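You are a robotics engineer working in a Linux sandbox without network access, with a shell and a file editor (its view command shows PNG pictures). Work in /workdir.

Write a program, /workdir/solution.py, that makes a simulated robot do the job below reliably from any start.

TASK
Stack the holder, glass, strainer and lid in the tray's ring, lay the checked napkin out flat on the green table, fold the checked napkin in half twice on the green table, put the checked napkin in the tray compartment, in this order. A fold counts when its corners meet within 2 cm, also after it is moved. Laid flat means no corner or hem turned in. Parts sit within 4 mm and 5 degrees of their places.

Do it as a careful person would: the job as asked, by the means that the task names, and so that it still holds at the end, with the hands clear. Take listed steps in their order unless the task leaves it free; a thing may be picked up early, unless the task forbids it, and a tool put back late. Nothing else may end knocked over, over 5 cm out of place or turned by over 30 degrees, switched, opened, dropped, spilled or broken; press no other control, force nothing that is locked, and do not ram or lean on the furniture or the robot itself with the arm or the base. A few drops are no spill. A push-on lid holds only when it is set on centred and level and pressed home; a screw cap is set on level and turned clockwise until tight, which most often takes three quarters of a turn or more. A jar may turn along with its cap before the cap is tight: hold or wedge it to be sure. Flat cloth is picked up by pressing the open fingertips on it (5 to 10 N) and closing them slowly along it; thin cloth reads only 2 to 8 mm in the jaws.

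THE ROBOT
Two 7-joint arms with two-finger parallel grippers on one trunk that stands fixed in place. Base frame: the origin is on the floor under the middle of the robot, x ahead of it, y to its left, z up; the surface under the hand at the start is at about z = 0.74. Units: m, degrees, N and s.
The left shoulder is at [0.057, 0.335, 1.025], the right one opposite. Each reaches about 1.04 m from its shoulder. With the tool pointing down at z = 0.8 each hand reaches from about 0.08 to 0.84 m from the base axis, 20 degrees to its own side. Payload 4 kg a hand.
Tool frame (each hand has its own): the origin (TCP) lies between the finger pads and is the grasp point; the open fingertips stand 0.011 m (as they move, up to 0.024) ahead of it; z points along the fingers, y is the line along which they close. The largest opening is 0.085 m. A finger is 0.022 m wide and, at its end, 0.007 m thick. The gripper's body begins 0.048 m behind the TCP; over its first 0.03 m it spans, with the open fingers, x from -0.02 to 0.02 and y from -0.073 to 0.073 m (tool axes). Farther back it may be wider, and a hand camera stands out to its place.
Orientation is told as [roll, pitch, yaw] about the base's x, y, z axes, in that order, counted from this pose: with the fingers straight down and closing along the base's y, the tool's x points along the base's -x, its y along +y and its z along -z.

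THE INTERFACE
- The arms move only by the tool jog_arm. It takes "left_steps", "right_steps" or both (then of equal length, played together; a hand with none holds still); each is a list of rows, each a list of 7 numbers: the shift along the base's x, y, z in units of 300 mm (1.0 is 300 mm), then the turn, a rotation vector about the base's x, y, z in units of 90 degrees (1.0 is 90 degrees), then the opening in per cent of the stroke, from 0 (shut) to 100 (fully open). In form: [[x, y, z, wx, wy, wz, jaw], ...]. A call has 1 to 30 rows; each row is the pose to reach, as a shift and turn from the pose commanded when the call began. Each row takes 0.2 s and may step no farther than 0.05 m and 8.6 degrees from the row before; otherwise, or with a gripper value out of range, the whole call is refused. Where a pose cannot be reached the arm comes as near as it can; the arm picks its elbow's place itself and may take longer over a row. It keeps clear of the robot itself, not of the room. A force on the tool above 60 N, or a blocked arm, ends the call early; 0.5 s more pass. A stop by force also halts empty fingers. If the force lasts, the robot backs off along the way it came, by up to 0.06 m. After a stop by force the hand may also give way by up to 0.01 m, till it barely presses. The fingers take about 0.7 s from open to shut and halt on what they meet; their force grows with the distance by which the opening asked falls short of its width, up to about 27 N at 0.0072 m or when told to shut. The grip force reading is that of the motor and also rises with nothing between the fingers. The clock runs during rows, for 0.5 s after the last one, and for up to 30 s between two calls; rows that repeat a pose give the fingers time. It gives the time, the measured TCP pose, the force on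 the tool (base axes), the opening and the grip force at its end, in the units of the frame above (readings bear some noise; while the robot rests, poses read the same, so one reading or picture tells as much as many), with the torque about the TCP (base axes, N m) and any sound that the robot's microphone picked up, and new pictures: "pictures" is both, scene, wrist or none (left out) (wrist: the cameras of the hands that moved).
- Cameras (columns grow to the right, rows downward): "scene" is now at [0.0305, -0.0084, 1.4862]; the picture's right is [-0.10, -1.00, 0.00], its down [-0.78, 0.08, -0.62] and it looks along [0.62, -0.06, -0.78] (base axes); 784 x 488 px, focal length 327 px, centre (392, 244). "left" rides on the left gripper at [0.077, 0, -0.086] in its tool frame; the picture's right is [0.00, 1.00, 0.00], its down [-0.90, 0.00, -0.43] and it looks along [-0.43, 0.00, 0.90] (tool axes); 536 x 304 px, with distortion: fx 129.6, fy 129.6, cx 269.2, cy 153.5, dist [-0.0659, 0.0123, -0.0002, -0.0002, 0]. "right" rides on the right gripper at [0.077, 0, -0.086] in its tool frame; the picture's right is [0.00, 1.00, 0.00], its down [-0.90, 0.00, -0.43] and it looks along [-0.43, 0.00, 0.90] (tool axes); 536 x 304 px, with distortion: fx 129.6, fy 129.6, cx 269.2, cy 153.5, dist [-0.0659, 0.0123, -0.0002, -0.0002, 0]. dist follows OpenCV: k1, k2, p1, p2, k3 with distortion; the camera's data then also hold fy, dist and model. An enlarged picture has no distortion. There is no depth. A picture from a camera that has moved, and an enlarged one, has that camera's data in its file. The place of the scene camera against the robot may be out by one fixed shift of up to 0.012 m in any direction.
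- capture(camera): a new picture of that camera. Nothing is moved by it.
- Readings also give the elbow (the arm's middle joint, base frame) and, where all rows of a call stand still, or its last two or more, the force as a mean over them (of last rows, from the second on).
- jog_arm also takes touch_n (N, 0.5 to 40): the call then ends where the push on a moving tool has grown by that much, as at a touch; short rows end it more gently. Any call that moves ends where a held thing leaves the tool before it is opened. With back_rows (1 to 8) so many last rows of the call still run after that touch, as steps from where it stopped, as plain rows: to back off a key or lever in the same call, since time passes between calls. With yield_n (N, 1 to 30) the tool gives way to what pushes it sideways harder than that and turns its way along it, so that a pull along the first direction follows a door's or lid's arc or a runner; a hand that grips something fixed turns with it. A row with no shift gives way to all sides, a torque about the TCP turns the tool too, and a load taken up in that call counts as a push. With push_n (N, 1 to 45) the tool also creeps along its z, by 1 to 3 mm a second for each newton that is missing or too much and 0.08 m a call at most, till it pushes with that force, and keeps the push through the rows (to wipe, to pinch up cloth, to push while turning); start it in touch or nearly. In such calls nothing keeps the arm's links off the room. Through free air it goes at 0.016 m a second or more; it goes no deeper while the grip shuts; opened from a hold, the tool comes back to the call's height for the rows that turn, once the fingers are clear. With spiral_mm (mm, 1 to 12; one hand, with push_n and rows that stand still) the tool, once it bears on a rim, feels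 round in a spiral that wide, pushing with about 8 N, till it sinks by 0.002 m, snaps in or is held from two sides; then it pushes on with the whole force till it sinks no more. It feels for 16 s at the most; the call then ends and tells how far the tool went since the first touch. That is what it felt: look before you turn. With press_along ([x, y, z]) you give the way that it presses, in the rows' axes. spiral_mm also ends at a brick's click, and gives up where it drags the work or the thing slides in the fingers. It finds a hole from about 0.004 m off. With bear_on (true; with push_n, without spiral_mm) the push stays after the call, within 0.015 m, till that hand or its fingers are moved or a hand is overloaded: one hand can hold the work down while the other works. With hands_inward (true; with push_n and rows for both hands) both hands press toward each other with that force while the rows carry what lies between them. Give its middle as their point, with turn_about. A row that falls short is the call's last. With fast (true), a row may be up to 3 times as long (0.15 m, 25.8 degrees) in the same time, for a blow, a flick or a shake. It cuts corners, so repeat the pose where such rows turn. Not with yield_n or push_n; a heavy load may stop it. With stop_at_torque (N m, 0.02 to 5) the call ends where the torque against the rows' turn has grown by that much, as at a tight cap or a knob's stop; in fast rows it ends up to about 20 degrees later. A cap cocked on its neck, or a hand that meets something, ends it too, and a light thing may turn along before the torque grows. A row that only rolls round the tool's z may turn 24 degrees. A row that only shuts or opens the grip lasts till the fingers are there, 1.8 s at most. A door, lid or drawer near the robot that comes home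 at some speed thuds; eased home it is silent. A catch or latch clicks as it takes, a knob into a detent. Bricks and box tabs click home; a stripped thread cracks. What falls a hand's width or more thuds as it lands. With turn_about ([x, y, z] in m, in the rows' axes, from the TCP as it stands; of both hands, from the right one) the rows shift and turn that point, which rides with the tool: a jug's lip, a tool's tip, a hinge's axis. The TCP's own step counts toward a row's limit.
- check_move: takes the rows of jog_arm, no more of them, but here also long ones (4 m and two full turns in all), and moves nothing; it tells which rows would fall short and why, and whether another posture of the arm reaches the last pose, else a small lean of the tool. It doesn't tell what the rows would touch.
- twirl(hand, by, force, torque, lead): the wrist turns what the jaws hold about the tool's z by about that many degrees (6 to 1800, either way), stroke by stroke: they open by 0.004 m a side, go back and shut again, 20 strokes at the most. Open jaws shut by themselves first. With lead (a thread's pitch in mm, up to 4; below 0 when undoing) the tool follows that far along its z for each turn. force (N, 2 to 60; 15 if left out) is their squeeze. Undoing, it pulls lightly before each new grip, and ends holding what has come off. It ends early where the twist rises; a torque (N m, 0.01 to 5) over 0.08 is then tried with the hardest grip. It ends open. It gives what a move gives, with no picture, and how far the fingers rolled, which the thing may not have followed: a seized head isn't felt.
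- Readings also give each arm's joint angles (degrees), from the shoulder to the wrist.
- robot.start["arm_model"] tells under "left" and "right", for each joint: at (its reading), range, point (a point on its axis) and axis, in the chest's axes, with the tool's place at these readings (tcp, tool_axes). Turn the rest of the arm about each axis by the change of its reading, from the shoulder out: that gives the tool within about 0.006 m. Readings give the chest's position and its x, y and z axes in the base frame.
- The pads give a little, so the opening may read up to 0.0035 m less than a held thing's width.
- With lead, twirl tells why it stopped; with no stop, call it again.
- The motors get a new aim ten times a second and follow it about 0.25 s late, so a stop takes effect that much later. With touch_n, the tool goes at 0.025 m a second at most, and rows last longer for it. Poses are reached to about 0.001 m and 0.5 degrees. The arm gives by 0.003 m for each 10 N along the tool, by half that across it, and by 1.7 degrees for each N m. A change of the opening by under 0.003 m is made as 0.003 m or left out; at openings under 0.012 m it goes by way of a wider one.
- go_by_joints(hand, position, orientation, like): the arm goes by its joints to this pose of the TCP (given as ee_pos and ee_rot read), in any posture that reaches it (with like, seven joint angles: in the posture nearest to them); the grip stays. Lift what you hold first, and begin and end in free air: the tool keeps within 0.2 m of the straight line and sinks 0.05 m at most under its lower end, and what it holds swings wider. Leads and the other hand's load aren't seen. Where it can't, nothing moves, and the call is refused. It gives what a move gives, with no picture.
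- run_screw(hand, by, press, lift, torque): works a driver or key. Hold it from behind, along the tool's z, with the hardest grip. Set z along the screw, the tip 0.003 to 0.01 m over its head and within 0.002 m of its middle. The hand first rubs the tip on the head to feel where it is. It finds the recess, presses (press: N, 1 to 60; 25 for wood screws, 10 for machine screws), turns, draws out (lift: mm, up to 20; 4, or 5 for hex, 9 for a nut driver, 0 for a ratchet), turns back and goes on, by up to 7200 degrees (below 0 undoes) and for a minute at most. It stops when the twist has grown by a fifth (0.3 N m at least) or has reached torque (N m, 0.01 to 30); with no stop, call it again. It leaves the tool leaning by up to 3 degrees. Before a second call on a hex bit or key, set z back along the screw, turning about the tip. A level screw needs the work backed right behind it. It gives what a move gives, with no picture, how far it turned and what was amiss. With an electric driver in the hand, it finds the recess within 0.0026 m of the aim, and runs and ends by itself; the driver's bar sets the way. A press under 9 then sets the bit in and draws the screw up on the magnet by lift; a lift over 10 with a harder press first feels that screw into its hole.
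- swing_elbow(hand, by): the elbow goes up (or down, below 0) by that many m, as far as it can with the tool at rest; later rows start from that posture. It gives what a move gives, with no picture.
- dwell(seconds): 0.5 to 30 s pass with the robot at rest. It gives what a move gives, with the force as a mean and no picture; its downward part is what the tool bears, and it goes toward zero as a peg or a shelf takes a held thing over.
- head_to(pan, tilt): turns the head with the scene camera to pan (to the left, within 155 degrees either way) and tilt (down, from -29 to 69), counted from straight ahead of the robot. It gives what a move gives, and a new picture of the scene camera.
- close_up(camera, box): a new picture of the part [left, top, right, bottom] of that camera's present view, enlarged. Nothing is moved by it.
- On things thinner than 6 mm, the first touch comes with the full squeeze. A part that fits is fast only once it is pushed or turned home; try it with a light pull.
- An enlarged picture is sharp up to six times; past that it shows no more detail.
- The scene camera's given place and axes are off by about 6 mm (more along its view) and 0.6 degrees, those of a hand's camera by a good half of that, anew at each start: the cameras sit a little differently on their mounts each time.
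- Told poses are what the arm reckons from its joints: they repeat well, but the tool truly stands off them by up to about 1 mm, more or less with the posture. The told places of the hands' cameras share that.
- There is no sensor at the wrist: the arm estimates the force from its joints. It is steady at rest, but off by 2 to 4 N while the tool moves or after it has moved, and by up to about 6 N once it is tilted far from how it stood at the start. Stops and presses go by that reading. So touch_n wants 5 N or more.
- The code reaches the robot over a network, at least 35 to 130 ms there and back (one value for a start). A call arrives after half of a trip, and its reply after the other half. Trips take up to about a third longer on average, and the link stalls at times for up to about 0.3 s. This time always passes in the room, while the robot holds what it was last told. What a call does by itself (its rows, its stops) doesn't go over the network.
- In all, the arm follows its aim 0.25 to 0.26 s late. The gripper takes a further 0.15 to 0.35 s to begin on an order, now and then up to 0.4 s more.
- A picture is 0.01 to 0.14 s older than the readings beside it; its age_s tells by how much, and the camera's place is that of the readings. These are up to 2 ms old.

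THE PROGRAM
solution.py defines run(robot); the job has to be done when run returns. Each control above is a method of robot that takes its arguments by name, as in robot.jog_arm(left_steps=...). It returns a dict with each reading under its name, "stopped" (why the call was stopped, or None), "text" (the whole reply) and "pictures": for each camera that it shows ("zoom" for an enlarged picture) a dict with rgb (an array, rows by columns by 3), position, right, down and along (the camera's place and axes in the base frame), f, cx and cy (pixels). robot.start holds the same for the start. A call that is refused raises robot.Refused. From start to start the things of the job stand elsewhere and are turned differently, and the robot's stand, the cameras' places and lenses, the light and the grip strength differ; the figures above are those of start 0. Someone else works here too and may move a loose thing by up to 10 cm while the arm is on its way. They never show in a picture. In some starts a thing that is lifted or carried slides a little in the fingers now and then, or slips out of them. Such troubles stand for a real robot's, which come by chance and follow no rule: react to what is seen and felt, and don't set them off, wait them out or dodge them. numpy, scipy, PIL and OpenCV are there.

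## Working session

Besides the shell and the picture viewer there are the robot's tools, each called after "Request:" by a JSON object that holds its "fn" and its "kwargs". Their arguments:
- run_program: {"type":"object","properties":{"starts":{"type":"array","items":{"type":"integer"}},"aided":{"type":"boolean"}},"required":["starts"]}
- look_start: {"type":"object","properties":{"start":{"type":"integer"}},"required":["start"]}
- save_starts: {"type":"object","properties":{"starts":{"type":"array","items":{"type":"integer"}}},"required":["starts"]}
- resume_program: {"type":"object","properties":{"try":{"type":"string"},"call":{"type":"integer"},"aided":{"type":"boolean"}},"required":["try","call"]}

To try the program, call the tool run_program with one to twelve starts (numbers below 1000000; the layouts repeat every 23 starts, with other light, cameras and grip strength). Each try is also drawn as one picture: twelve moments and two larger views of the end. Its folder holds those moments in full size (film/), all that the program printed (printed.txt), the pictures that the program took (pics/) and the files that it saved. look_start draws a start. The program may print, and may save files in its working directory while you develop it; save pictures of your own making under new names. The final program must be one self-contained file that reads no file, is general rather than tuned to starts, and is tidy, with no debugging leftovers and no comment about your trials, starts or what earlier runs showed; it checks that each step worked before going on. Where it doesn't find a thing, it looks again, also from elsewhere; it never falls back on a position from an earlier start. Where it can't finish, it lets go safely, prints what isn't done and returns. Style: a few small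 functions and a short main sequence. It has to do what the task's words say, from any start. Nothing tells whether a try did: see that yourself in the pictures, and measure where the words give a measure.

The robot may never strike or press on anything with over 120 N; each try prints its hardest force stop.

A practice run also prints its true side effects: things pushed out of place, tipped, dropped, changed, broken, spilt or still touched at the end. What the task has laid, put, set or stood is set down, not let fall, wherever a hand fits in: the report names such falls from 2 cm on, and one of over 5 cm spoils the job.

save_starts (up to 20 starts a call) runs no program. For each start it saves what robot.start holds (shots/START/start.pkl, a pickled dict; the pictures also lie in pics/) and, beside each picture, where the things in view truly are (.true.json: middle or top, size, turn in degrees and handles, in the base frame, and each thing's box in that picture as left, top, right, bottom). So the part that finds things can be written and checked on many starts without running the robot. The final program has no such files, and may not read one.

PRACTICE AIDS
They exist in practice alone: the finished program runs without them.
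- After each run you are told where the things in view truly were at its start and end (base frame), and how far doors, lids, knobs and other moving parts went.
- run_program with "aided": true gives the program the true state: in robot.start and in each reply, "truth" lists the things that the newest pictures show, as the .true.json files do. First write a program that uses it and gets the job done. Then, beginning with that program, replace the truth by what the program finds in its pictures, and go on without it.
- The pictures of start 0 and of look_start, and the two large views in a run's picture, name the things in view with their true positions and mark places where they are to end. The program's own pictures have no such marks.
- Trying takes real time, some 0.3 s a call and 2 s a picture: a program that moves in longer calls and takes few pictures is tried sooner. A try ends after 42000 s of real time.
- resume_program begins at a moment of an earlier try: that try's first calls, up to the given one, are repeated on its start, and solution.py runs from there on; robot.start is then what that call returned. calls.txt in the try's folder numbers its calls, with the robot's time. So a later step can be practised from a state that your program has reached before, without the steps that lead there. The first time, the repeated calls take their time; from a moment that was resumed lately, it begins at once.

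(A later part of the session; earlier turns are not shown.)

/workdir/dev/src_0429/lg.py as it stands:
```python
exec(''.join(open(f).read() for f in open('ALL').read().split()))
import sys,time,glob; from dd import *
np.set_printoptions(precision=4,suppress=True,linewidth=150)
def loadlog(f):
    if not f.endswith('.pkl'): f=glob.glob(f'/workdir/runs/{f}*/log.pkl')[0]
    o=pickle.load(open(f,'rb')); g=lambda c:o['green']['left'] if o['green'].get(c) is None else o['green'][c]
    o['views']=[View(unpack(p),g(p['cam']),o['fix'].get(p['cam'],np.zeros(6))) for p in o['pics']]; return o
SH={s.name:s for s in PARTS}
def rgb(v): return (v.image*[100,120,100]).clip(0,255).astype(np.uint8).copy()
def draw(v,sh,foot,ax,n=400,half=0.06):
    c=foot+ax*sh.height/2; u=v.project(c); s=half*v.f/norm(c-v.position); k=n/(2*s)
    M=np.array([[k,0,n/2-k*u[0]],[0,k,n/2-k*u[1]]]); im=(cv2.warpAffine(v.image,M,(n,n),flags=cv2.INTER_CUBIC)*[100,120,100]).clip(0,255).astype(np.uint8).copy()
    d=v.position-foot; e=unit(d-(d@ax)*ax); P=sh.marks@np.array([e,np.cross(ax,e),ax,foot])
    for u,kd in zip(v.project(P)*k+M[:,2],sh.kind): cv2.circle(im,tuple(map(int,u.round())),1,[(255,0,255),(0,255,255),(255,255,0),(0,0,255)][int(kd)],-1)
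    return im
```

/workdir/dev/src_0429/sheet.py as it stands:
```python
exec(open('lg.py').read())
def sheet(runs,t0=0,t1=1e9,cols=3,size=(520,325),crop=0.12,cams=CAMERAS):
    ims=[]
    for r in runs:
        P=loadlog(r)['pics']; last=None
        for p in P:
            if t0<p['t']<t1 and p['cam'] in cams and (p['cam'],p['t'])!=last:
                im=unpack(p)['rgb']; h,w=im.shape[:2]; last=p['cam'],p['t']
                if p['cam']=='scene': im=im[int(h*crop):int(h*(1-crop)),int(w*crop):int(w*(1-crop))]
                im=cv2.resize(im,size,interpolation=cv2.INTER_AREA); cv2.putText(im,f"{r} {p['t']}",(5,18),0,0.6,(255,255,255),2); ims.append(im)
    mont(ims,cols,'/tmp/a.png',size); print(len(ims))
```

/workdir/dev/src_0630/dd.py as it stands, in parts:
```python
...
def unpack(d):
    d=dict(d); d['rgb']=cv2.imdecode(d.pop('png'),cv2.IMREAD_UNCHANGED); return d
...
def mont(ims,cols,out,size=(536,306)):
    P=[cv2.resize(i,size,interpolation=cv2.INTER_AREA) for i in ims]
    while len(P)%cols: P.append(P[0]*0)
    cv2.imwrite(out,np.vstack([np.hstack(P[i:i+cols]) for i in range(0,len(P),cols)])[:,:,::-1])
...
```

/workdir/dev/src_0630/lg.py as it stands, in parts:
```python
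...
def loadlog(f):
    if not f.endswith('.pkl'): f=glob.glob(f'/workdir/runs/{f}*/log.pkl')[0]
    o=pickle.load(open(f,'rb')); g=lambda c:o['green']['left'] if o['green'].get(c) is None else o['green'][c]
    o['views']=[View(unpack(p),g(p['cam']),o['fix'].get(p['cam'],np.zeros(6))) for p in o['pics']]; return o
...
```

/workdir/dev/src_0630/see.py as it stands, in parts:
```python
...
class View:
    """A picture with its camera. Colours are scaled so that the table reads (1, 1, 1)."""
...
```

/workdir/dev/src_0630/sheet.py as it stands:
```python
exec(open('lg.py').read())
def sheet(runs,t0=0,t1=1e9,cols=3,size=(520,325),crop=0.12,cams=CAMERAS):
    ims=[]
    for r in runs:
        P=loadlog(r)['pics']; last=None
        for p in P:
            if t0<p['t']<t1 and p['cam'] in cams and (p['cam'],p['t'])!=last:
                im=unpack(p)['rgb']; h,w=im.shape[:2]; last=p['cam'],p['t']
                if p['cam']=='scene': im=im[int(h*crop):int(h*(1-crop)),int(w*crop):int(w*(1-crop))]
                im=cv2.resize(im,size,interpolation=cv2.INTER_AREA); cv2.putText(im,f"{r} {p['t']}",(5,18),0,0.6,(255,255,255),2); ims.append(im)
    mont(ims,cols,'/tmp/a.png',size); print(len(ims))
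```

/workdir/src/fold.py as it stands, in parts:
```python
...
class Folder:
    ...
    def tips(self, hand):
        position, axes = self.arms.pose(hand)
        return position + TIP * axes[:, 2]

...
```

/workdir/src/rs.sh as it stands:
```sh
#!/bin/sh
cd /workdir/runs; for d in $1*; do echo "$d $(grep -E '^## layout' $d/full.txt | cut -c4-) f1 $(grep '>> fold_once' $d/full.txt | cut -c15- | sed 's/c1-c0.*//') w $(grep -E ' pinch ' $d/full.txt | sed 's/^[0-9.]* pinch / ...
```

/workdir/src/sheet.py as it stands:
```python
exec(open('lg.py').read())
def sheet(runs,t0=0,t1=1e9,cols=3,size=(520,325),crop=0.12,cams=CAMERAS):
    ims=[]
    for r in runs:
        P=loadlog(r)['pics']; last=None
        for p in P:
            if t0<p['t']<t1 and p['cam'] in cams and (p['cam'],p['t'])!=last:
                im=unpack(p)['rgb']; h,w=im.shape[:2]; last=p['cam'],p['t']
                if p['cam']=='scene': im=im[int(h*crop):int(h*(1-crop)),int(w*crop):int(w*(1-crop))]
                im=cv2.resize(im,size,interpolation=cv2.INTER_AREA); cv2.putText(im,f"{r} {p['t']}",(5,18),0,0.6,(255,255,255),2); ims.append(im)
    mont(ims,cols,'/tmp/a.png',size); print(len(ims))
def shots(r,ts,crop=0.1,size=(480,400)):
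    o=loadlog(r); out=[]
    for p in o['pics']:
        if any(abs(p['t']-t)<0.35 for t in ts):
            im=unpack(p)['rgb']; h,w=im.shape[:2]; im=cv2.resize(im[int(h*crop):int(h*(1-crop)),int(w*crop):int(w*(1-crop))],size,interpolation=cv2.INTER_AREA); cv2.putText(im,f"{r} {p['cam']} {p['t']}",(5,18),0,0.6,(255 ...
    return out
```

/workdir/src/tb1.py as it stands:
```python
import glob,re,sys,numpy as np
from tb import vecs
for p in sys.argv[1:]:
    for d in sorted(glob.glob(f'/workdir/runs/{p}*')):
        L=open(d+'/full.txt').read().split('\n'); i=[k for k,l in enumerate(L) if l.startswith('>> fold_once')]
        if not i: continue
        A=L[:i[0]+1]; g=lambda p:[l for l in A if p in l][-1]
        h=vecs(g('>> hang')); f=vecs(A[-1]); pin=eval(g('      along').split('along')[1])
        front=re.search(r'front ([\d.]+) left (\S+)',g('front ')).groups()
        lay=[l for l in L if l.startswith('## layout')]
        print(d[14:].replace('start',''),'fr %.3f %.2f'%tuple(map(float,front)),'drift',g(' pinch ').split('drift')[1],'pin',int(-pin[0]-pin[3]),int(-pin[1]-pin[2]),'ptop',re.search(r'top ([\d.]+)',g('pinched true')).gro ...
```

Request:
{"fn": "run_program", "kwargs": {"starts": [168,169,170,173,163,139,36,164,175,176,177,179], "aided": true}}

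```text
start 168: the program ran to its end; ended at 214 s after 142 calls; force stops 0; side effects: none; picture: runs/083_start168/film.png
truly, at the start (base frame, m): glass holder middle [0.737, 0.384, 0.781], turned 103.0 degrees; tea glass middle [0.612, 0.44, 0.795], turned 26.0 degrees; tea strainer middle [0.5, 0.398, 0.783], turned -90.0 degrees; strainer lid middle [0.416, 0.385, 0.766], turned 75.0 degrees; checked napkin middle [0.581, -0.125, 0.751], its own corners [[0.513, 0.02, 0.741], [0.383, -0.137, 0.741], [0.66, -0.237, 0.741], [0.778, -0.106, 0.741]], 57% lying open; green table top [0.715, 0.11, 0.74], turned -90.0 degrees; tray compartment top [0.528, 0.195, 0.746], turned -90.0 degrees; narrow board middle [0.58, 0.4, 0.746], turned -90.0 degrees; tea tray middle [0.58, 0.195, 0.75], turned -90.0 degrees
truly, at the end (base frame, m): glass holder middle [0.737, 0.384, 0.781], turned 103.0 degrees; tea glass middle [0.612, 0.44, 0.795], turned 26.0 degrees; tea strainer middle [0.5, 0.398, 0.783], turned -90.0 degrees; strainer lid middle [0.416, 0.385, 0.766], turned 75.0 degrees; checked napkin middle [0.527, 0.2, 0.749], its own corners [[0.466, 0.117, 0.747], [0.438, 0.134, 0.75], [0.44, 0.13, 0.751], [0.471, 0.12, 0.748]], 28% lying open; green table top [0.715, 0.11, 0.74], turned -90.0 degrees; tray compartment top [0.527, 0.195, 0.746], turned -90.0 degrees; narrow board middle [0.58, 0.4, 0.746], turned -90.0 degrees; tea tray middle [0.58, 0.195, 0.75], turned -90.0 degrees

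start 169: the program ran to its end; ended at 152 s after 100 calls; force stops 0; side effects: none; picture: runs/083_start169/film.png
truly, at the start (base frame, m): glass holder middle [0.71, 0.41, 0.781], turned -175.0 degrees; tea glass middle [0.607, 0.386, 0.795], turned -93.0 degrees; tea strainer middle [0.524, 0.389, 0.783], turned -93.0 degrees; strainer lid middle [0.405, 0.379, 0.764], turned -83.0 degrees; checked napkin middle [0.64, -0.091, 0.752], its own corners [[0.557, 0.015, 0.741], [0.445, -0.126, 0.741], [0.732, -0.193, 0.741], [0.834, -0.049, 0.741]], 56% lying open; green table top [0.715, 0.11, 0.74], turned -90.0 degrees; tray compartment top [0.528, 0.195, 0.746], turned -90.0 degrees; narrow board middle [0.579, 0.387, 0.746], turned -93.0 degrees; tea tray middle [0.58, 0.195, 0.75], turned -90.0 degrees
truly, at the end (base frame, m): glass holder middle [0.71, 0.41, 0.781], turned -175.0 degrees; tea glass middle [0.607, 0.386, 0.795], turned -93.0 degrees; tea strainer middle [0.524, 0.389, 0.783], turned -93.0 degrees; strainer lid middle [0.405, 0.379, 0.764], turned -83.0 degrees; checked napkin middle [0.528, 0.202, 0.749], its own corners [[0.448, 0.127, 0.747], [0.457, 0.127, 0.751], [0.46, 0.126, 0.75], [0.45, 0.124, 0.748]], 28% lying open; green table top [0.715, 0.11, 0.74], turned -90.0 degrees; tray compartment top [0.528, 0.195, 0.746], turned -90.0 degrees; narrow board middle [0.579, 0.387, 0.746], turned -93.0 degrees; tea tray middle [0.58, 0.195, 0.75], turned -90.0 degrees

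start 170: the program ran to its end; ended at 138 s after 97 calls; force stops 0; side effects: none; picture: runs/083_start170/film.png
truly, at the start (base frame, m): glass holder middle [0.715, 0.295, 0.781], turned 126.0 degrees; tea glass middle [0.617, 0.291, 0.795], turned -89.0 degrees; tea strainer middle [0.509, 0.339, 0.783], turned -1.0 degrees; strainer lid middle [0.416, 0.312, 0.764], turned -89.0 degrees; checked napkin middle [0.666, -0.23, 0.751], its own corners [[0.591, -0.117, 0.74], [0.469, -0.248, 0.741], [0.751, -0.339, 0.741], [0.862, -0.201, 0.741]], 56% lying open; green table top [0.715, 0.01, 0.74], turned -90.0 degrees; tray compartment top [0.528, 0.095, 0.746], turned -90.0 degrees; narrow board middle [0.589, 0.291, 0.746], turned -89.0 degrees; tea tray middle [0.58, 0.095, 0.75], turned -90.0 degrees
truly, at the end (base frame, m): glass holder middle [0.715, 0.295, 0.781], turned 126.0 degrees; tea glass middle [0.617, 0.291, 0.795], turned -89.0 degrees; tea strainer middle [0.509, 0.339, 0.783], turned -1.0 degrees; strainer lid middle [0.416, 0.312, 0.764], turned -89.0 degrees; checked napkin middle [0.524, 0.091, 0.749], its own corners [[0.45, 0.016, 0.747], [0.451, 0.022, 0.75], [0.462, 0.004, 0.75], [0.455, 0.003, 0.747]], 27% lying open; green table top [0.715, 0.01, 0.74], turned -90.0 degrees; tray compartment top [0.528, 0.095, 0.746], turned -90.0 degrees; narrow board middle [0.589, 0.291, 0.746], turned -89.0 degrees; tea tray middle [0.58, 0.095, 0.75], turned -90.0 degrees

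start 173: the program ran to its end; ended at 160 s after 102 calls; force stops 0; side effects: none; picture: runs/083_start173/film.png
truly, at the start (base frame, m): glass holder middle [0.774, 0.299, 0.781], turned 52.0 degrees; tea glass middle [0.666, 0.276, 0.795], turned 157.0 degrees; tea strainer middle [0.568, 0.302, 0.783], turned -88.0 degrees; strainer lid middle [0.478, 0.36, 0.763], turned 128.0 degrees; checked napkin middle [0.677, -0.258, 0.752], its own corners [[0.564, -0.18, 0.74], [0.504, -0.352, 0.741], [0.796, -0.327, 0.741], [0.849, -0.158, 0.741]], 57% lying open; green table top [0.765, 0.01, 0.74], turned -90.0 degrees; tray compartment top [0.578, 0.095, 0.746], turned -90.0 degrees; narrow board middle [0.623, 0.304, 0.746], turned -88.0 degrees; tea tray middle [0.63, 0.095, 0.75], turned -90.0 degrees
truly, at the end (base frame, m): glass holder middle [0.774, 0.299, 0.781], turned 52.0 degrees; tea glass middle [0.666, 0.276, 0.795], turned 157.0 degrees; tea strainer middle [0.568, 0.302, 0.783], turned -88.0 degrees; strainer lid middle [0.478, 0.36, 0.763], turned 128.0 degrees; checked napkin middle [0.574, 0.097, 0.749], its own corners [[0.498, 0.022, 0.747], [0.503, 0.02, 0.751], [0.504, 0.022, 0.749], [0.496, 0.02, 0.748]], 27% lying open; green table top [0.765, 0.01, 0.74], turned -90.0 degrees; tray compartment top [0.578, 0.095, 0.746], turned -90.0 degrees; narrow board middle [0.623, 0.304, 0.746], turned -88.0 degrees; tea tray middle [0.63, 0.095, 0.75], turned -90.0 degrees

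start 163: the program ran to its end; ended at 222 s after 133 calls; force stops 0; side effects: none; picture: runs/083_start163/film.png
truly, at the start (base frame, m): glass holder middle [0.749, 0.306, 0.781], turned 66.0 degrees; tea glass middle [0.658, 0.25, 0.795], turned -90.0 degrees; tea strainer middle [0.575, 0.25, 0.783], turned -90.0 degrees; strainer lid middle [0.496, 0.31, 0.763], turned -103.0 degrees; checked napkin middle [0.634, -0.294, 0.752], its own corners [[0.567, -0.177, 0.741], [0.437, -0.3, 0.741], [0.71, -0.409, 0.741], [0.832, -0.28, 0.741]], 56% lying open; green table top [0.765, -0.04, 0.74], turned -90.0 degrees; tray compartment top [0.578, 0.045, 0.746], turned -90.0 degrees; tea tray middle [0.63, 0.045, 0.75], turned -90.0 degrees
truly, at the end (base frame, m): glass holder middle [0.749, 0.306, 0.781], turned 66.0 degrees; tea glass middle [0.658, 0.25, 0.795], turned -90.0 degrees; tea strainer middle [0.575, 0.25, 0.783], turned -90.0 degrees; strainer lid middle [0.496, 0.31, 0.763], turned -103.0 degrees; checked napkin middle [0.635, -0.254, 0.743], its own corners [[0.715, -0.322, 0.741], [0.715, -0.317, 0.746], [0.722, -0.306, 0.744], [0.727, -0.321, 0.741]], 27% lying open; green table top [0.765, -0.04, 0.74], turned -90.0 degrees; tray compartment top [0.578, 0.045, 0.746], turned -90.0 degrees; tea tray middle [0.63, 0.045, 0.75], turned -90.0 degrees; narrow board middle [0.63, 0.25, 0.746], turned -90.0 degrees
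TROUBLE the fingers do not get hold of the folded napkin

start 139: the program ran to its end; ended at 153 s after 102 calls; force stops 0; side effects: none; picture: runs/083_start139/film.png
truly, at the start (base frame, m): glass holder middle [0.712, 0.372, 0.774], turned 6.0 degrees; tea glass middle [0.578, 0.415, 0.795], turned -13.0 degrees; tea strainer middle [0.47, 0.384, 0.783], turned -90.0 degrees; strainer lid middle [0.389, 0.403, 0.766], turned 74.0 degrees; checked napkin middle [0.562, -0.107, 0.751], its own corners [[0.485, 0.031, 0.741], [0.366, -0.135, 0.741], [0.649, -0.214, 0.741], [0.757, -0.072, 0.741]], 57% lying open; green table top [0.665, 0.11, 0.74], turned -90.0 degrees; tray compartment top [0.478, 0.195, 0.746], turned -90.0 degrees; narrow board middle [0.525, 0.384, 0.746], turned -90.0 degrees; tea tray middle [0.53, 0.195, 0.75], turned -90.0 degrees
truly, at the end (base frame, m): glass holder middle [0.712, 0.372, 0.774], turned 6.0 degrees; tea glass middle [0.578, 0.415, 0.795], turned -13.0 degrees; tea strainer middle [0.47, 0.387, 0.783], turned -90.0 degrees; strainer lid middle [0.389, 0.403, 0.766], turned 74.0 degrees; checked napkin middle [0.482, 0.195, 0.75], its own corners [[0.408, 0.117, 0.747], [0.412, 0.121, 0.75], [0.427, 0.105, 0.75], [0.417, 0.105, 0.747]], 27% lying open; green table top [0.665, 0.11, 0.74], turned -90.0 degrees; tray compartment top [0.478, 0.195, 0.746], turned -90.0 degrees; narrow board middle [0.525, 0.384, 0.746], turned -90.0 degrees; tea tray middle [0.53, 0.195, 0.75], turned -90.0 degrees

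start 36: the program ran to its end; ended at 161 s after 100 calls; force stops 0; side effects: none; picture: runs/083_start36/film.png
truly, at the start (base frame, m): glass holder middle [0.77, 0.455, 0.781], turned 69.0 degrees; tea glass middle [0.665, 0.453, 0.795], turned -23.0 degrees; tea strainer middle [0.564, 0.425, 0.783], turned 158.0 degrees; strainer lid middle [0.464, 0.401, 0.766], turned 140.0 degrees; checked napkin middle [0.675, -0.157, 0.751], its own corners [[0.626, -0.03, 0.74], [0.479, -0.138, 0.741], [0.734, -0.281, 0.741], [0.873, -0.17, 0.741]], 57% lying open; green table top [0.765, 0.11, 0.74], turned -90.0 degrees; tray compartment top [0.578, 0.195, 0.746], turned -90.0 degrees; narrow board middle [0.628, 0.409, 0.746], turned -86.0 degrees; tea tray middle [0.63, 0.195, 0.75], turned -90.0 degrees
truly, at the end (base frame, m): glass holder middle [0.77, 0.455, 0.781], turned 69.0 degrees; tea glass middle [0.665, 0.453, 0.795], turned -23.0 degrees; tea strainer middle [0.564, 0.425, 0.783], turned 158.0 degrees; strainer lid middle [0.464, 0.401, 0.766], turned 140.0 degrees; checked napkin middle [0.572, 0.193, 0.749], its own corners [[0.496, 0.119, 0.747], [0.497, 0.122, 0.751], [0.512, 0.106, 0.75], [0.503, 0.106, 0.747]], 27% lying open; green table top [0.765, 0.11, 0.74], turned -90.0 degrees; tray compartment top [0.578, 0.195, 0.746], turned -90.0 degrees; narrow board middle [0.628, 0.409, 0.746], turned -86.0 degrees; tea tray middle [0.63, 0.195, 0.75], turned -90.0 degrees

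start 164: the program ran to its end; ended at 156 s after 100 calls; force stops 0; side effects: none; picture: runs/083_start164/film.png
truly, at the start (base frame, m): glass holder middle [0.725, 0.345, 0.781], turned -28.0 degrees; tea glass middle [0.616, 0.324, 0.795], turned -86.0 degrees; tea strainer middle [0.533, 0.319, 0.783], turned -86.0 degrees; strainer lid middle [0.447, 0.345, 0.766], turned 120.0 degrees; checked napkin middle [0.639, -0.208, 0.752], its own corners [[0.576, -0.089, 0.74], [0.441, -0.213, 0.741], [0.714, -0.323, 0.741], [0.837, -0.195, 0.741]], 56% lying open; green table top [0.715, 0.01, 0.74], turned -90.0 degrees; tray compartment top [0.528, 0.095, 0.746], turned -90.0 degrees; narrow board middle [0.588, 0.322, 0.746], turned -86.0 degrees; tea tray middle [0.58, 0.095, 0.75], turned -90.0 degrees
truly, at the end (base frame, m): glass holder middle [0.725, 0.345, 0.781], turned -28.0 degrees; tea glass middle [0.616, 0.324, 0.795], turned -86.0 degrees; tea strainer middle [0.533, 0.319, 0.783], turned -86.0 degrees; strainer lid middle [0.447, 0.345, 0.766], turned 120.0 degrees; checked napkin middle [0.528, 0.105, 0.749], its own corners [[0.448, 0.027, 0.747], [0.457, 0.031, 0.75], [0.465, 0.026, 0.75], [0.458, 0.021, 0.747]], 27% lying open; green table top [0.715, 0.01, 0.74], turned -90.0 degrees; tray compartment top [0.527, 0.095, 0.746], turned -90.0 degrees; narrow board middle [0.588, 0.322, 0.746], turned -86.0 degrees; tea tray middle [0.58, 0.095, 0.75], turned -90.0 degrees

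start 175: the program ran to its end; ended at 176 s after 102 calls; force stops 0; side effects: none; picture: runs/083_start175/film.png
truly, at the start (base frame, m): glass holder middle [0.764, 0.26, 0.781], turned -87.0 degrees; tea glass middle [0.672, 0.261, 0.795], turned -87.0 degrees; tea strainer middle [0.589, 0.257, 0.783], turned -87.0 degrees; strainer lid middle [0.481, 0.268, 0.766], turned 101.0 degrees; checked napkin middle [0.684, -0.291, 0.752], its own corners [[0.587, -0.195, 0.741], [0.495, -0.349, 0.741], [0.787, -0.382, 0.741], [0.871, -0.226, 0.741]], 57% lying open; green table top [0.765, -0.04, 0.74], turned -90.0 degrees; tray compartment top [0.578, 0.045, 0.746], turned -90.0 degrees; narrow board middle [0.644, 0.259, 0.746], turned -87.0 degrees; tea tray middle [0.63, 0.045, 0.75], turned -90.0 degrees
truly, at the end (base frame, m): glass holder middle [0.764, 0.26, 0.781], turned -87.0 degrees; tea glass middle [0.672, 0.261, 0.795], turned -87.0 degrees; tea strainer middle [0.589, 0.257, 0.783], turned -87.0 degrees; strainer lid middle [0.481, 0.268, 0.766], turned 101.0 degrees; checked napkin middle [0.567, 0.052, 0.749], its own corners [[0.492, -0.022, 0.747], [0.489, -0.018, 0.751], [0.488, -0.02, 0.749], [0.496, -0.028, 0.747]], 27% lying open; green table top [0.765, -0.04, 0.74], turned -90.0 degrees; tray compartment top [0.577, 0.047, 0.746], turned -90.0 degrees; narrow board middle [0.644, 0.259, 0.746], turned -87.0 degrees; tea tray middle [0.63, 0.047, 0.75], turned -90.0 degrees

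start 176: the program ran to its end; ended at 166 s after 101 calls; force stops 0; side effects: none; picture: runs/083_start176/film.png
truly, at the start (base frame, m): glass holder middle [0.69, 0.277, 0.781], turned -94.0 degrees; tea glass middle [0.608, 0.27, 0.795], turned 1.0 degrees; tea strainer middle [0.516, 0.293, 0.783], turned -94.0 degrees; strainer lid middle [0.441, 0.298, 0.766], turned -94.0 degrees; checked napkin middle [0.603, -0.328, 0.752], its own corners [[0.53, -0.214, 0.74], [0.406, -0.346, 0.741], [0.685, -0.437, 0.741], [0.799, -0.302, 0.741]], 57% lying open; green table top [0.715, -0.04, 0.74], turned -90.0 degrees; tray compartment top [0.528, 0.045, 0.746], turned -90.0 degrees; narrow board middle [0.571, 0.29, 0.746], turned -94.0 degrees; tea tray middle [0.58, 0.045, 0.75], turned -90.0 degrees
truly, at the end (base frame, m): glass holder middle [0.69, 0.277, 0.781], turned -94.0 degrees; tea glass middle [0.608, 0.27, 0.795], turned 1.0 degrees; tea strainer middle [0.516, 0.293, 0.783], turned -94.0 degrees; strainer lid middle [0.441, 0.298, 0.766], turned -94.0 degrees; checked napkin middle [0.533, 0.049, 0.749], its own corners [[0.458, -0.03, 0.747], [0.47, -0.035, 0.751], [0.476, -0.035, 0.749], [0.464, -0.036, 0.747]], 27% lying open; green table top [0.715, -0.04, 0.74], turned -90.0 degrees; tray compartment top [0.527, 0.045, 0.746], turned -90.0 degrees; narrow board middle [0.571, 0.29, 0.746], turned -94.0 degrees; tea tray middle [0.58, 0.045, 0.75], turned -90.0 degrees

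start 177: the program ran to its end; ended at 233 s after 138 calls; force stops 0; side effects: none; picture: runs/083_start177/film.png
truly, at the start (base frame, m): glass holder middle [0.771, 0.412, 0.78], turned 177.0 degrees; tea glass middle [0.633, 0.53, 0.769], turned -175.0 degrees; tea strainer middle [0.545, 0.398, 0.783], turned -89.0 degrees; strainer lid middle [0.461, 0.374, 0.766], turned 121.0 degrees; checked napkin middle [0.626, -0.146, 0.752], its own corners [[0.54, -0.042, 0.741], [0.433, -0.187, 0.741], [0.721, -0.245, 0.741], [0.818, -0.098, 0.741]], 56% lying open; green table top [0.715, 0.11, 0.74], turned -90.0 degrees; tray compartment top [0.528, 0.195, 0.746], turned -90.0 degrees; narrow board middle [0.6, 0.399, 0.746], turned -89.0 degrees; tea tray middle [0.58, 0.195, 0.75], turned -90.0 degrees
truly, at the end (base frame, m): glass holder middle [0.771, 0.412, 0.78], turned 177.0 degrees; tea glass middle [0.633, 0.53, 0.769], turned -175.0 degrees; tea strainer middle [0.545, 0.398, 0.783], turned -89.0 degrees; strainer lid middle [0.461, 0.374, 0.766], turned 121.0 degrees; checked napkin middle [0.639, -0.254, 0.743], its own corners [[0.709, -0.332, 0.741], [0.709, -0.329, 0.746], [0.721, -0.319, 0.743], [0.723, -0.327, 0.741]], 27% lying open; green table top [0.715, 0.11, 0.74], turned -90.0 degrees; tray compartment top [0.528, 0.195, 0.746], turned -90.0 degrees; tea tray middle [0.58, 0.195, 0.75], turned -90.0 degrees; narrow board middle [0.6, 0.399, 0.746], turned -89.0 degrees
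TROUBLE the fingers do not get hold of the folded napkin

start 179: the program ran to its end; ended at 148 s after 97 calls; force stops 0; side effects: none; picture: runs/083_start179/film.png
truly, at the start (base frame, m): glass holder middle [0.75, 0.275, 0.779], turned -130.0 degrees; tea glass middle [0.632, 0.266, 0.795], turned -11.0 degrees; tea strainer middle [0.518, 0.256, 0.783], turned -95.0 degrees; strainer lid middle [0.443, 0.262, 0.766], turned -95.0 degrees; checked napkin middle [0.634, -0.264, 0.751], its own corners [[0.577, -0.142, 0.741], [0.436, -0.257, 0.741], [0.7, -0.382, 0.741], [0.832, -0.264, 0.741]], 56% lying open; green table top [0.715, -0.04, 0.74], turned -90.0 degrees; tray compartment top [0.528, 0.045, 0.746], turned -90.0 degrees; tea tray middle [0.58, 0.045, 0.75], turned -90.0 degrees
truly, at the end (base frame, m): glass holder middle [0.75, 0.275, 0.779], turned -130.0 degrees; tea glass middle [0.632, 0.266, 0.795], turned -11.0 degrees; tea strainer middle [0.518, 0.256, 0.783], turned -95.0 degrees; strainer lid middle [0.443, 0.262, 0.766], turned -95.0 degrees; checked napkin middle [0.525, 0.047, 0.75], its own corners [[0.454, -0.026, 0.747], [0.454, -0.023, 0.755], [0.458, -0.034, 0.75], [0.453, -0.042, 0.747]], 28% lying open; green table top [0.715, -0.04, 0.74], turned -90.0 degrees; tray compartment top [0.527, 0.046, 0.746], turned -90.0 degrees; narrow board middle [0.572, 0.251, 0.746], turned -95.0 degrees; tea tray middle [0.58, 0.046, 0.75], turned -90.0 degrees
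```

```bash
cd /workdir/src; ./rs.sh 083; python3 tb1.py 083 | cut -c1-170; python3 tb.py 083
```

```text
083_start139 layout 1 {'bias': 0, 'arc': 0} f1 c3-c0 [2, -6, 0] c2-c1 [2, 2, -5]  w [19@23, 19@24] [29@24, 19@24] [19@21] 
      fold2 along [13, 15, 5] lat [6, 14, 2] max 21|final along [11, 10, -4] lat [10, 20, 4] max 23|
083_start163 layout 2 {'bias': -1.2, 'arc': 0} f1 c3-c0 [-2, -4, -1] c2-c1 [2, 5, -1]  w [2@38, 2@38] [17@37, 53@6] False [(0.0261, 0.1, 0.1)] False [(0.0261, 0.1, 0.1)] False [(0.0261, 0.2, 0.0)] 
      fold2 along [12, 10, 8] lat [-2, 11, 1] max 15|final along [-2, -17, -5] lat [12, 6, 0] max 18|TROUBLE the fingers do not get hold of the folded napkin|
083_start164 layout 3 {'bias': 0, 'arc': 1} f1 c3-c0 [2, -5, 0] c2-c1 [7, 1, -1]  w [2@28, 2@29] [29@28, 4@23] [29@29] 
      fold2 along [10, 8, 1] lat [9, 14, 2] max 16|final along [5, 0, -5] lat [10, 17, 9] max 17|
083_start168 layout 7 {'bias': -1.2, 'arc': 0} f1 c3-c0 [3, -5, 0] c2-c1 [3, 3, -3]  w [2@25, 2@24] [27@24, 32@24] [24@24] 
      fold2 along [3, 3, -3] lat [3, -25, -28] max 32|final along [-3, -11, -14] lat [5, -27, -29] max 36|
083_start169 layout 8 {'bias': 0, 'arc': 0} f1 c3-c0 [3, -7, 0] c2-c1 [3, 2, -1]  w [2@41, 2@41] [24@42, 32@41] [28@41] 
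      fold2 along [6, 8, 2] lat [1, 8, 1] max 12|final along [3, 0, -1] lat [2, 12, 9] max 12|
083_start170 layout 9 {'bias': -1.2, 'arc': 1} f1 c3-c0 [4, -5, 0] c2-c1 [6, 0, 0]  w [21@35, 21@36] [23@35, 21@35] [16@36] 
      fold2 along [14, 15, 2] lat [3, 8, -2] max 17|final along [13, 11, -6] lat [6, 13, 0] max 21|
083_start173 layout 12 {'bias': 0, 'arc': 1} f1 c3-c0 [-5, -3, -1] c2-c1 [2, -1, -2]  w [19@38, 19@37] [24@37, 32@37] [29@37] 
      fold2 along [6, 7, 7] lat [-3, 1, -2] max 8|final along [2, -1, 2] lat [-2, 6, 5] max 8|
083_start175 layout 14 {'bias': -1.2, 'arc': 0} f1 c3-c0 [-1, -10, -1] c2-c1 [2, -1, -2]  w [21@39, 21@40] [4@4, 36@5] [25@39] 
      fold2 along [16, 21, 14] lat [7, -5, -4] max 22|final along [6, -2, -4] lat [5, -4, -3] max 13|
083_start176 layout 15 {'bias': 0, 'arc': 0} f1 c3-c0 [1, -3, 0] c2-c1 [4, 0, -2]  w [19@36, 19@35] [45@3, 48@7] [29@35] 
      fold2 along [14, 19, 13] lat [5, 10, 2] max 22|final along [5, 3, 4] lat [7, 18, 12] max 19|
083_start177 layout 16 {'bias': -1.2, 'arc': 1} f1 c3-c0 [0, -8, 0] c2-c1 [2, 0, -3]  w [21@33, 21@32] [24@32, 51@5] False [(0.0261, 0.1, 0.1)] False [(0.0261, 0.1, 2.3)] False [(0.0261, 0.1, 0.2)] 
      fold2 along [14, 15, 10] lat [5, 13, 5] max 20|final along [-6, -14, -3] lat [14, 11, 0] max 18|TROUBLE the fingers do not get hold of the folded napkin|
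083_start179 layout 18 {'bias': 0, 'arc': 1} f1 c3-c0 [0, -3, 0] c2-c1 [0, 1, -5]  w [2@34, 2@33] [15@34, 2@34] [15@33] 
      fold2 along [16, 5, 2] lat [-3, 2, -2] max 16|final along [16, 8, -3] lat [0, 5, 0] max 21|
083_start36 layout 13 {'bias': -1.2, 'arc': 1} f1 c3-c0 [1, -2, 0] c2-c1 [4, -2, -2]  w [2@43, 2@43] [23@43, 23@17] [16@44] 
      fold2 along [13, 15, 3] lat [5, 13, 1] max 20|final along [12, 12, -3] lat [8, 17, 1] max 22|
083_139 fr 0.322 0.08 drift  [0.8, 0.8] pin -2 -3 ptop 0.763 g 24 hang [ 7 -4 -4] [2 1 1] f1 [ 2 -6] [2 2] top 0.759 
083_163 fr 0.424 -0.07 drift  [1.0, 1.3] pin 0 -4 ptop 0.763 g 37 hang [ 1 -1 -3] [-1 -2  4] f1 [-2 -4] [2 5] top 0.754 
083_164 fr 0.372 -0.02 drift  [1.6, 0.3] pin 5 -2 ptop 0.758 g 29 hang [-1 -2 -2] [-3 -4  4] f1 [ 2 -5] [7 1] top 0.754 
083_168 fr 0.372 0.08 drift  [1.6, 0.6] pin 2 -4 ptop 0.759 g 25 hang [-2 -8 -2] [ 0 -2  3] f1 [ 3 -5] [3 3] top 0.755 
083_169 fr 0.374 0.08 drift  [1.4, 0.2] pin 5 1 ptop 0.761 g 42 hang [-2 -3 -2] [-3 -4  4] f1 [ 3 -7] [3 2] top 0.754 
083_170 fr 0.372 -0.02 drift  [1.1, 0.5] pin 4 -4 ptop 0.758 g 36 hang [-1 -4 -2] [-2 -6  1] f1 [ 4 -5] [6 0] top 0.755 
083_173 fr 0.424 -0.02 drift  [1.1, 0.7] pin 2 -2 ptop 0.758 g 38 hang [ 1  2 -4] [ 0 -1  1] f1 [-5 -3] [ 2 -1] top 0.754 
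083_175 fr 0.422 -0.07 drift  [2.1, 1.1] pin 1 -8 ptop 0.758 g 40 hang [ 1  0 -3] [ 1  1 -3] f1 [ -1 -10] [ 2 -1] top 0.755 
083_176 fr 0.374 -0.07 drift  [0.4, 0.7] pin 4 -8 ptop 0.763 g 35 hang [-1 -3 -2] [-1 -2 -1] f1 [ 1 -3] [4 0] top 0.755 
083_177 fr 0.372 0.08 drift  [2.1, 1.1] pin 1 -5 ptop 0.758 g 33 hang [ 0 -1 -5] [-1 -1  1] f1 [ 0 -8] [2 0] top 0.755 
083_179 fr 0.372 -0.07 drift  [1.3, 0.0] pin 1 -5 ptop 0.761 g 34 hang [ 0 -1 -3] [2 1 2] f1 [ 0 -3] [0 1] top 0.753 
083_36 fr 0.422 0.08 drift  [1.8, 0.4] pin 3 -9 ptop 0.764 g 44 hang [-2 -4 -3] [ 8  1 -5] f1 [ 1 -2] [ 4 -2] top 0.755 
083_139 f1y [-6  2] top 0.759 0.772 w [29, 19] 24 pin [-145, 138, 144, -140] hang dz [-8 -9] dy [ 3 10] sep 54 f2 al [13 10] 5 fin  23
083_163 f1y [-4  5] top 0.754 0.767 w [17, 53] 38 pin [-140, 141, 142, -142] hang dz [-9 -2] dy [-8  6] sep 17 f2 al [12  2] 8 fin  18
083_164 f1y [-5  1] top 0.754 0.77 w [29, 36] 29 pin [-141, 140, 147, -138] hang dz [-7 -7] dy [ 5 10] sep 15 f2 al [10  7] 1 fin  17
083_168 f1y [-5  3] top 0.755 0.763 w [27, 32] 25 pin [-142, 143, 145, -137] hang dz [ -2 -10] dy [  0 -14] sep 64 f2 al [3 6] -3 fin  36
083_169 f1y [-7  2] top 0.754 0.766 w [24, 32] 42 pin [-142, 139, 141, -141] hang dz [-4 -8] dy [-1 11] sep 32 f2 al [6 6] 2 fin  12
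083_170 f1y [-5  0] top 0.755 0.766 w [23, 21] 36 pin [-140, 139, 147, -137] hang dz [-10 -23] dy [ 5 14] sep 48 f2 al [14 13] 2 fin  21
083_173 f1y [-3 -1] top 0.754 0.764 w [24, 32] 38 pin [-142, 141, 143, -146] hang dz [-5 -5] dy [-6  7] sep 27 f2 al [6 0] 7 fin  8
083_175 f1y [-10  -1] top 0.755 0.768 w [25, 36] 40 pin [-142, 136, 141, -144] hang dz [-8 -6] dy [ 1 -2] sep 18 f2 al [16  7] 14 fin  13
083_176 f1y [-3  0] top 0.755 0.768 w [24, 48] 35 pin [-141, 141, 144, -140] hang dz [-8 -6] dy [-2  8] sep 16 f2 al [14  6] 13 fin  19
083_177 f1y [-8  0] top 0.755 0.77 w [24, 48] 33 pin [-139, 146, 147, -137] hang dz [-9 -6] dy [2 7] sep 15 f2 al [14  5] 10 fin  18
083_179 f1y [-3  1] top 0.753 0.765 w [15, 20] 34 pin [-142, 139, 141, -141] hang dz [-7 -4] dy [-5  9] sep 70 f2 al [16  3] 2 fin  21
083_36 f1y [-2 -2] top 0.755 0.769 w [23, 23] 44 pin [-141, 141, 146, -138] hang dz [-10 -12] dy [ 2 12] sep 29 f2 al [13 12] 3 fin  22
```

```bash
cd /workdir/src; for s in 163 177 168; do echo "#### $s"; sed -n '/lay_flat done/,$p' ../runs/083_start$s/full.txt | grep -v "seen\|true\|along\|>>\|elbow" | cut -c1-170 | head -22; done
```

```text
#### 163
61.2 == lay_flat done; real 322
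65.0 sight -0.23123711340206185 shift [[0.7, 1.2], [-0.8, 0.0]] ends [[0.6191, -0.114], [0.6159, -0.425]]
74.1 pinch True [(0.002, 38.0, 5.7), (0.002, 38.1, 2.6)] drift [1.0, 1.3]
      grips [(0.002, 37.4), (0.002, 38.0)]
90.9 == fold_once done; real 525
97.2 sight -0.19 shift [[-1.0, 1.9], [-1.2, -0.3]] ends [[0.5937, -0.1846], [0.592, -0.3455]]
      stagger [11.9 12.3]
126.8 pinch True [(0.0017, 37.9, 5.2), (0.0053, 6.0, -1.2)] drift [1.4, 2.4]
      grips [(0.0017, 37.7), (0.0053, 6.5)]
139.4 == fold_again done; real 1014
157.2 pinch False [(0.0261, 0.1, 0.1)] drift [11.9]
188.0 pinch False [(0.0261, 0.1, 0.1)] drift [13.3]
213.2 pinch False [(0.0261, 0.2, 0.0)] drift [13.9]
TROUBLE the fingers do not get hold of the folded napkin
real 1549.8792052268982
#### 177
58.2 == lay_flat done; real 321
62.0 sight -0.23123711340206185 shift [[0.3, 1.3], [-1.6, 1.5]] ends [[0.5664, 0.0346], [0.5587, -0.279]]
75.5 pinch True [(0.0021, 33.3, 2.5), (0.0021, 32.9, 5.6)] drift [2.1, 1.1]
      grips [(0.0021, 32.9), (0.0021, 32.2)]
93.9 == fold_once done; real 609
99.6 sight -0.19 shift [[0.2, 4.1], [-0.9, 2.0]] ends [[0.5413, -0.1762], [0.5399, -0.3376]]
      stagger [-12.5 -13.3]
131.1 pinch True [(0.0024, 32.8, 2.9), (0.0051, 5.0, -0.6)] drift [-0.9, 0.8]
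      grips [(0.0024, 32.6), (0.0048, 4.4)]
143.0 == fold_again done; real 1148
160.1 pinch False [(0.0261, 0.1, 0.1)] drift [13.0]
192.8 pinch False [(0.0261, 0.1, 2.3)] drift [12.6]
224.9 pinch False [(0.0261, 0.1, 0.2)] drift [13.2]
TROUBLE the fingers do not get hold of the folded napkin
real 1862.7534143924713
#### 168
111.7 == lay_flat done; real 557
116.1 sight -0.23123711340206185 shift [[0.1, 0.4], [-2.1, 0.7]] ends [[0.5627, 0.0322], [0.5595, -0.2816]]
129.3 pinch True [(0.002, 25.3, 1.1), (0.002, 24.5, 3.8)] drift [1.6, 0.6]
      grips [(0.002, 24.7), (0.002, 24.3)]
146.0 == fold_once done; real 830
151.8 sight -0.19 shift [[1.1, 3.1], [-2.3, 0.5]] ends [[0.5421, -0.1742], [0.5368, -0.3372]]
      stagger [-8.8 -9.6]
166.8 pinch True [(0.0027, 24.8, -0.6), (0.0032, 24.8, 3.1)] drift [-0.6, -0.0]
      grips [(0.0027, 24.8), (0.0032, 24.5)]
179.2 == fold_again done; real 1113
200.2 pinch True [(0.0024, 24.9, 2.7)] drift [12.9]
214.3 == put_away done; real 1508
real 1507.9310009479523
```

```bash
cd /workdir/runs; awk '{print}' 083_start163/calls.txt | sed -n '72,112p' | cut -c1-150
```

```text
72 103.1 s jog_arm
73 108.9 s jog_arm
74 115.2 s jog_arm
75 121.0 s jog_arm
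76 126.8 s jog_arm
77 126.9 s close_up
78 128.8 s jog_arm
79 128.9 s close_up
80 133.0 s jog_arm
81 134.8 s jog_arm
82 136.8 s jog_arm
83 139.4 s jog_arm
84 139.5 s close_up
85 144.8 s jog_arm
86 146.5 s jog_arm
87 147.8 s jog_arm
88 147.9 s close_up
89 148.7 s jog_arm
90 148.8 s close_up
91 150.7 s jog_arm
92 152.5 s jog_arm
93 153.5 s jog_arm
94 155.3 s jog_arm
95 157.2 s jog_arm
96 157.3 s close_up
97 158.7 s jog_arm
98 163.8 s jog_arm
99 164.8 s jog_arm
100 164.9 s close_up
101 170.2 s jog_arm
102 171.5 s jog_arm
103 172.7 s jog_arm
104 172.9 s close_up
105 173.7 s jog_arm
106 173.8 s close_up
107 175.1 s jog_arm
108 176.9 s jog_arm
109 178.4 s jog_arm
110 184.2 s jog_arm
111 186.3 s jog_arm
112 188.0 s jog_arm
```

```bash
cd /workdir/src; python3 - <<'EOF'
exec(open('/workdir/src/sheet.py').read())
import re
ims=[]
for r in ['083_start163','083_start177','083_start173','083_start170']:
    txt=open(f'/workdir/runs/{r}/full.txt').read()
    t2=float(re.search(r'([\d.]+) == fold_again',txt).group(1))
    P=[p for p in loadlog(r)['pics'] if p['t']>t2-0.1][:4]
    for p in P:
        im=unpack(p)['rgb']; h,w=im.shape[:2]
        if p['cam']=='scene':
            v=View(unpack(p)) if 0 else None
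            c=np.array(p['truth']['checked napkin']['centre']); d=c-np.array(p['position']); z=d@np.array(p['along'])
            cx=p['cx']+p['f']*(d@np.array(p['right']))/z; cy=p['cy']+p['f']*(d@np.array(p['down']))/z; s=0.13*p['f']/z
            im=cv2.warpAffine(im,np.array([[240/s,0,240-cx*240/s],[0,240/s,200-cy*240/s]]),(480,400),flags=cv2.INTER_CUBIC)
        im=cv2.resize(im,(480,400),interpolation=cv2.INTER_AREA); cv2.putText(im,f"{r} {p['t']}",(5,18),0,0.6,(255,255,255),2); ims.append(im)
mont(ims,4,'/tmp/a.png',(480,400))
EOF
```

```text
(no output)
```

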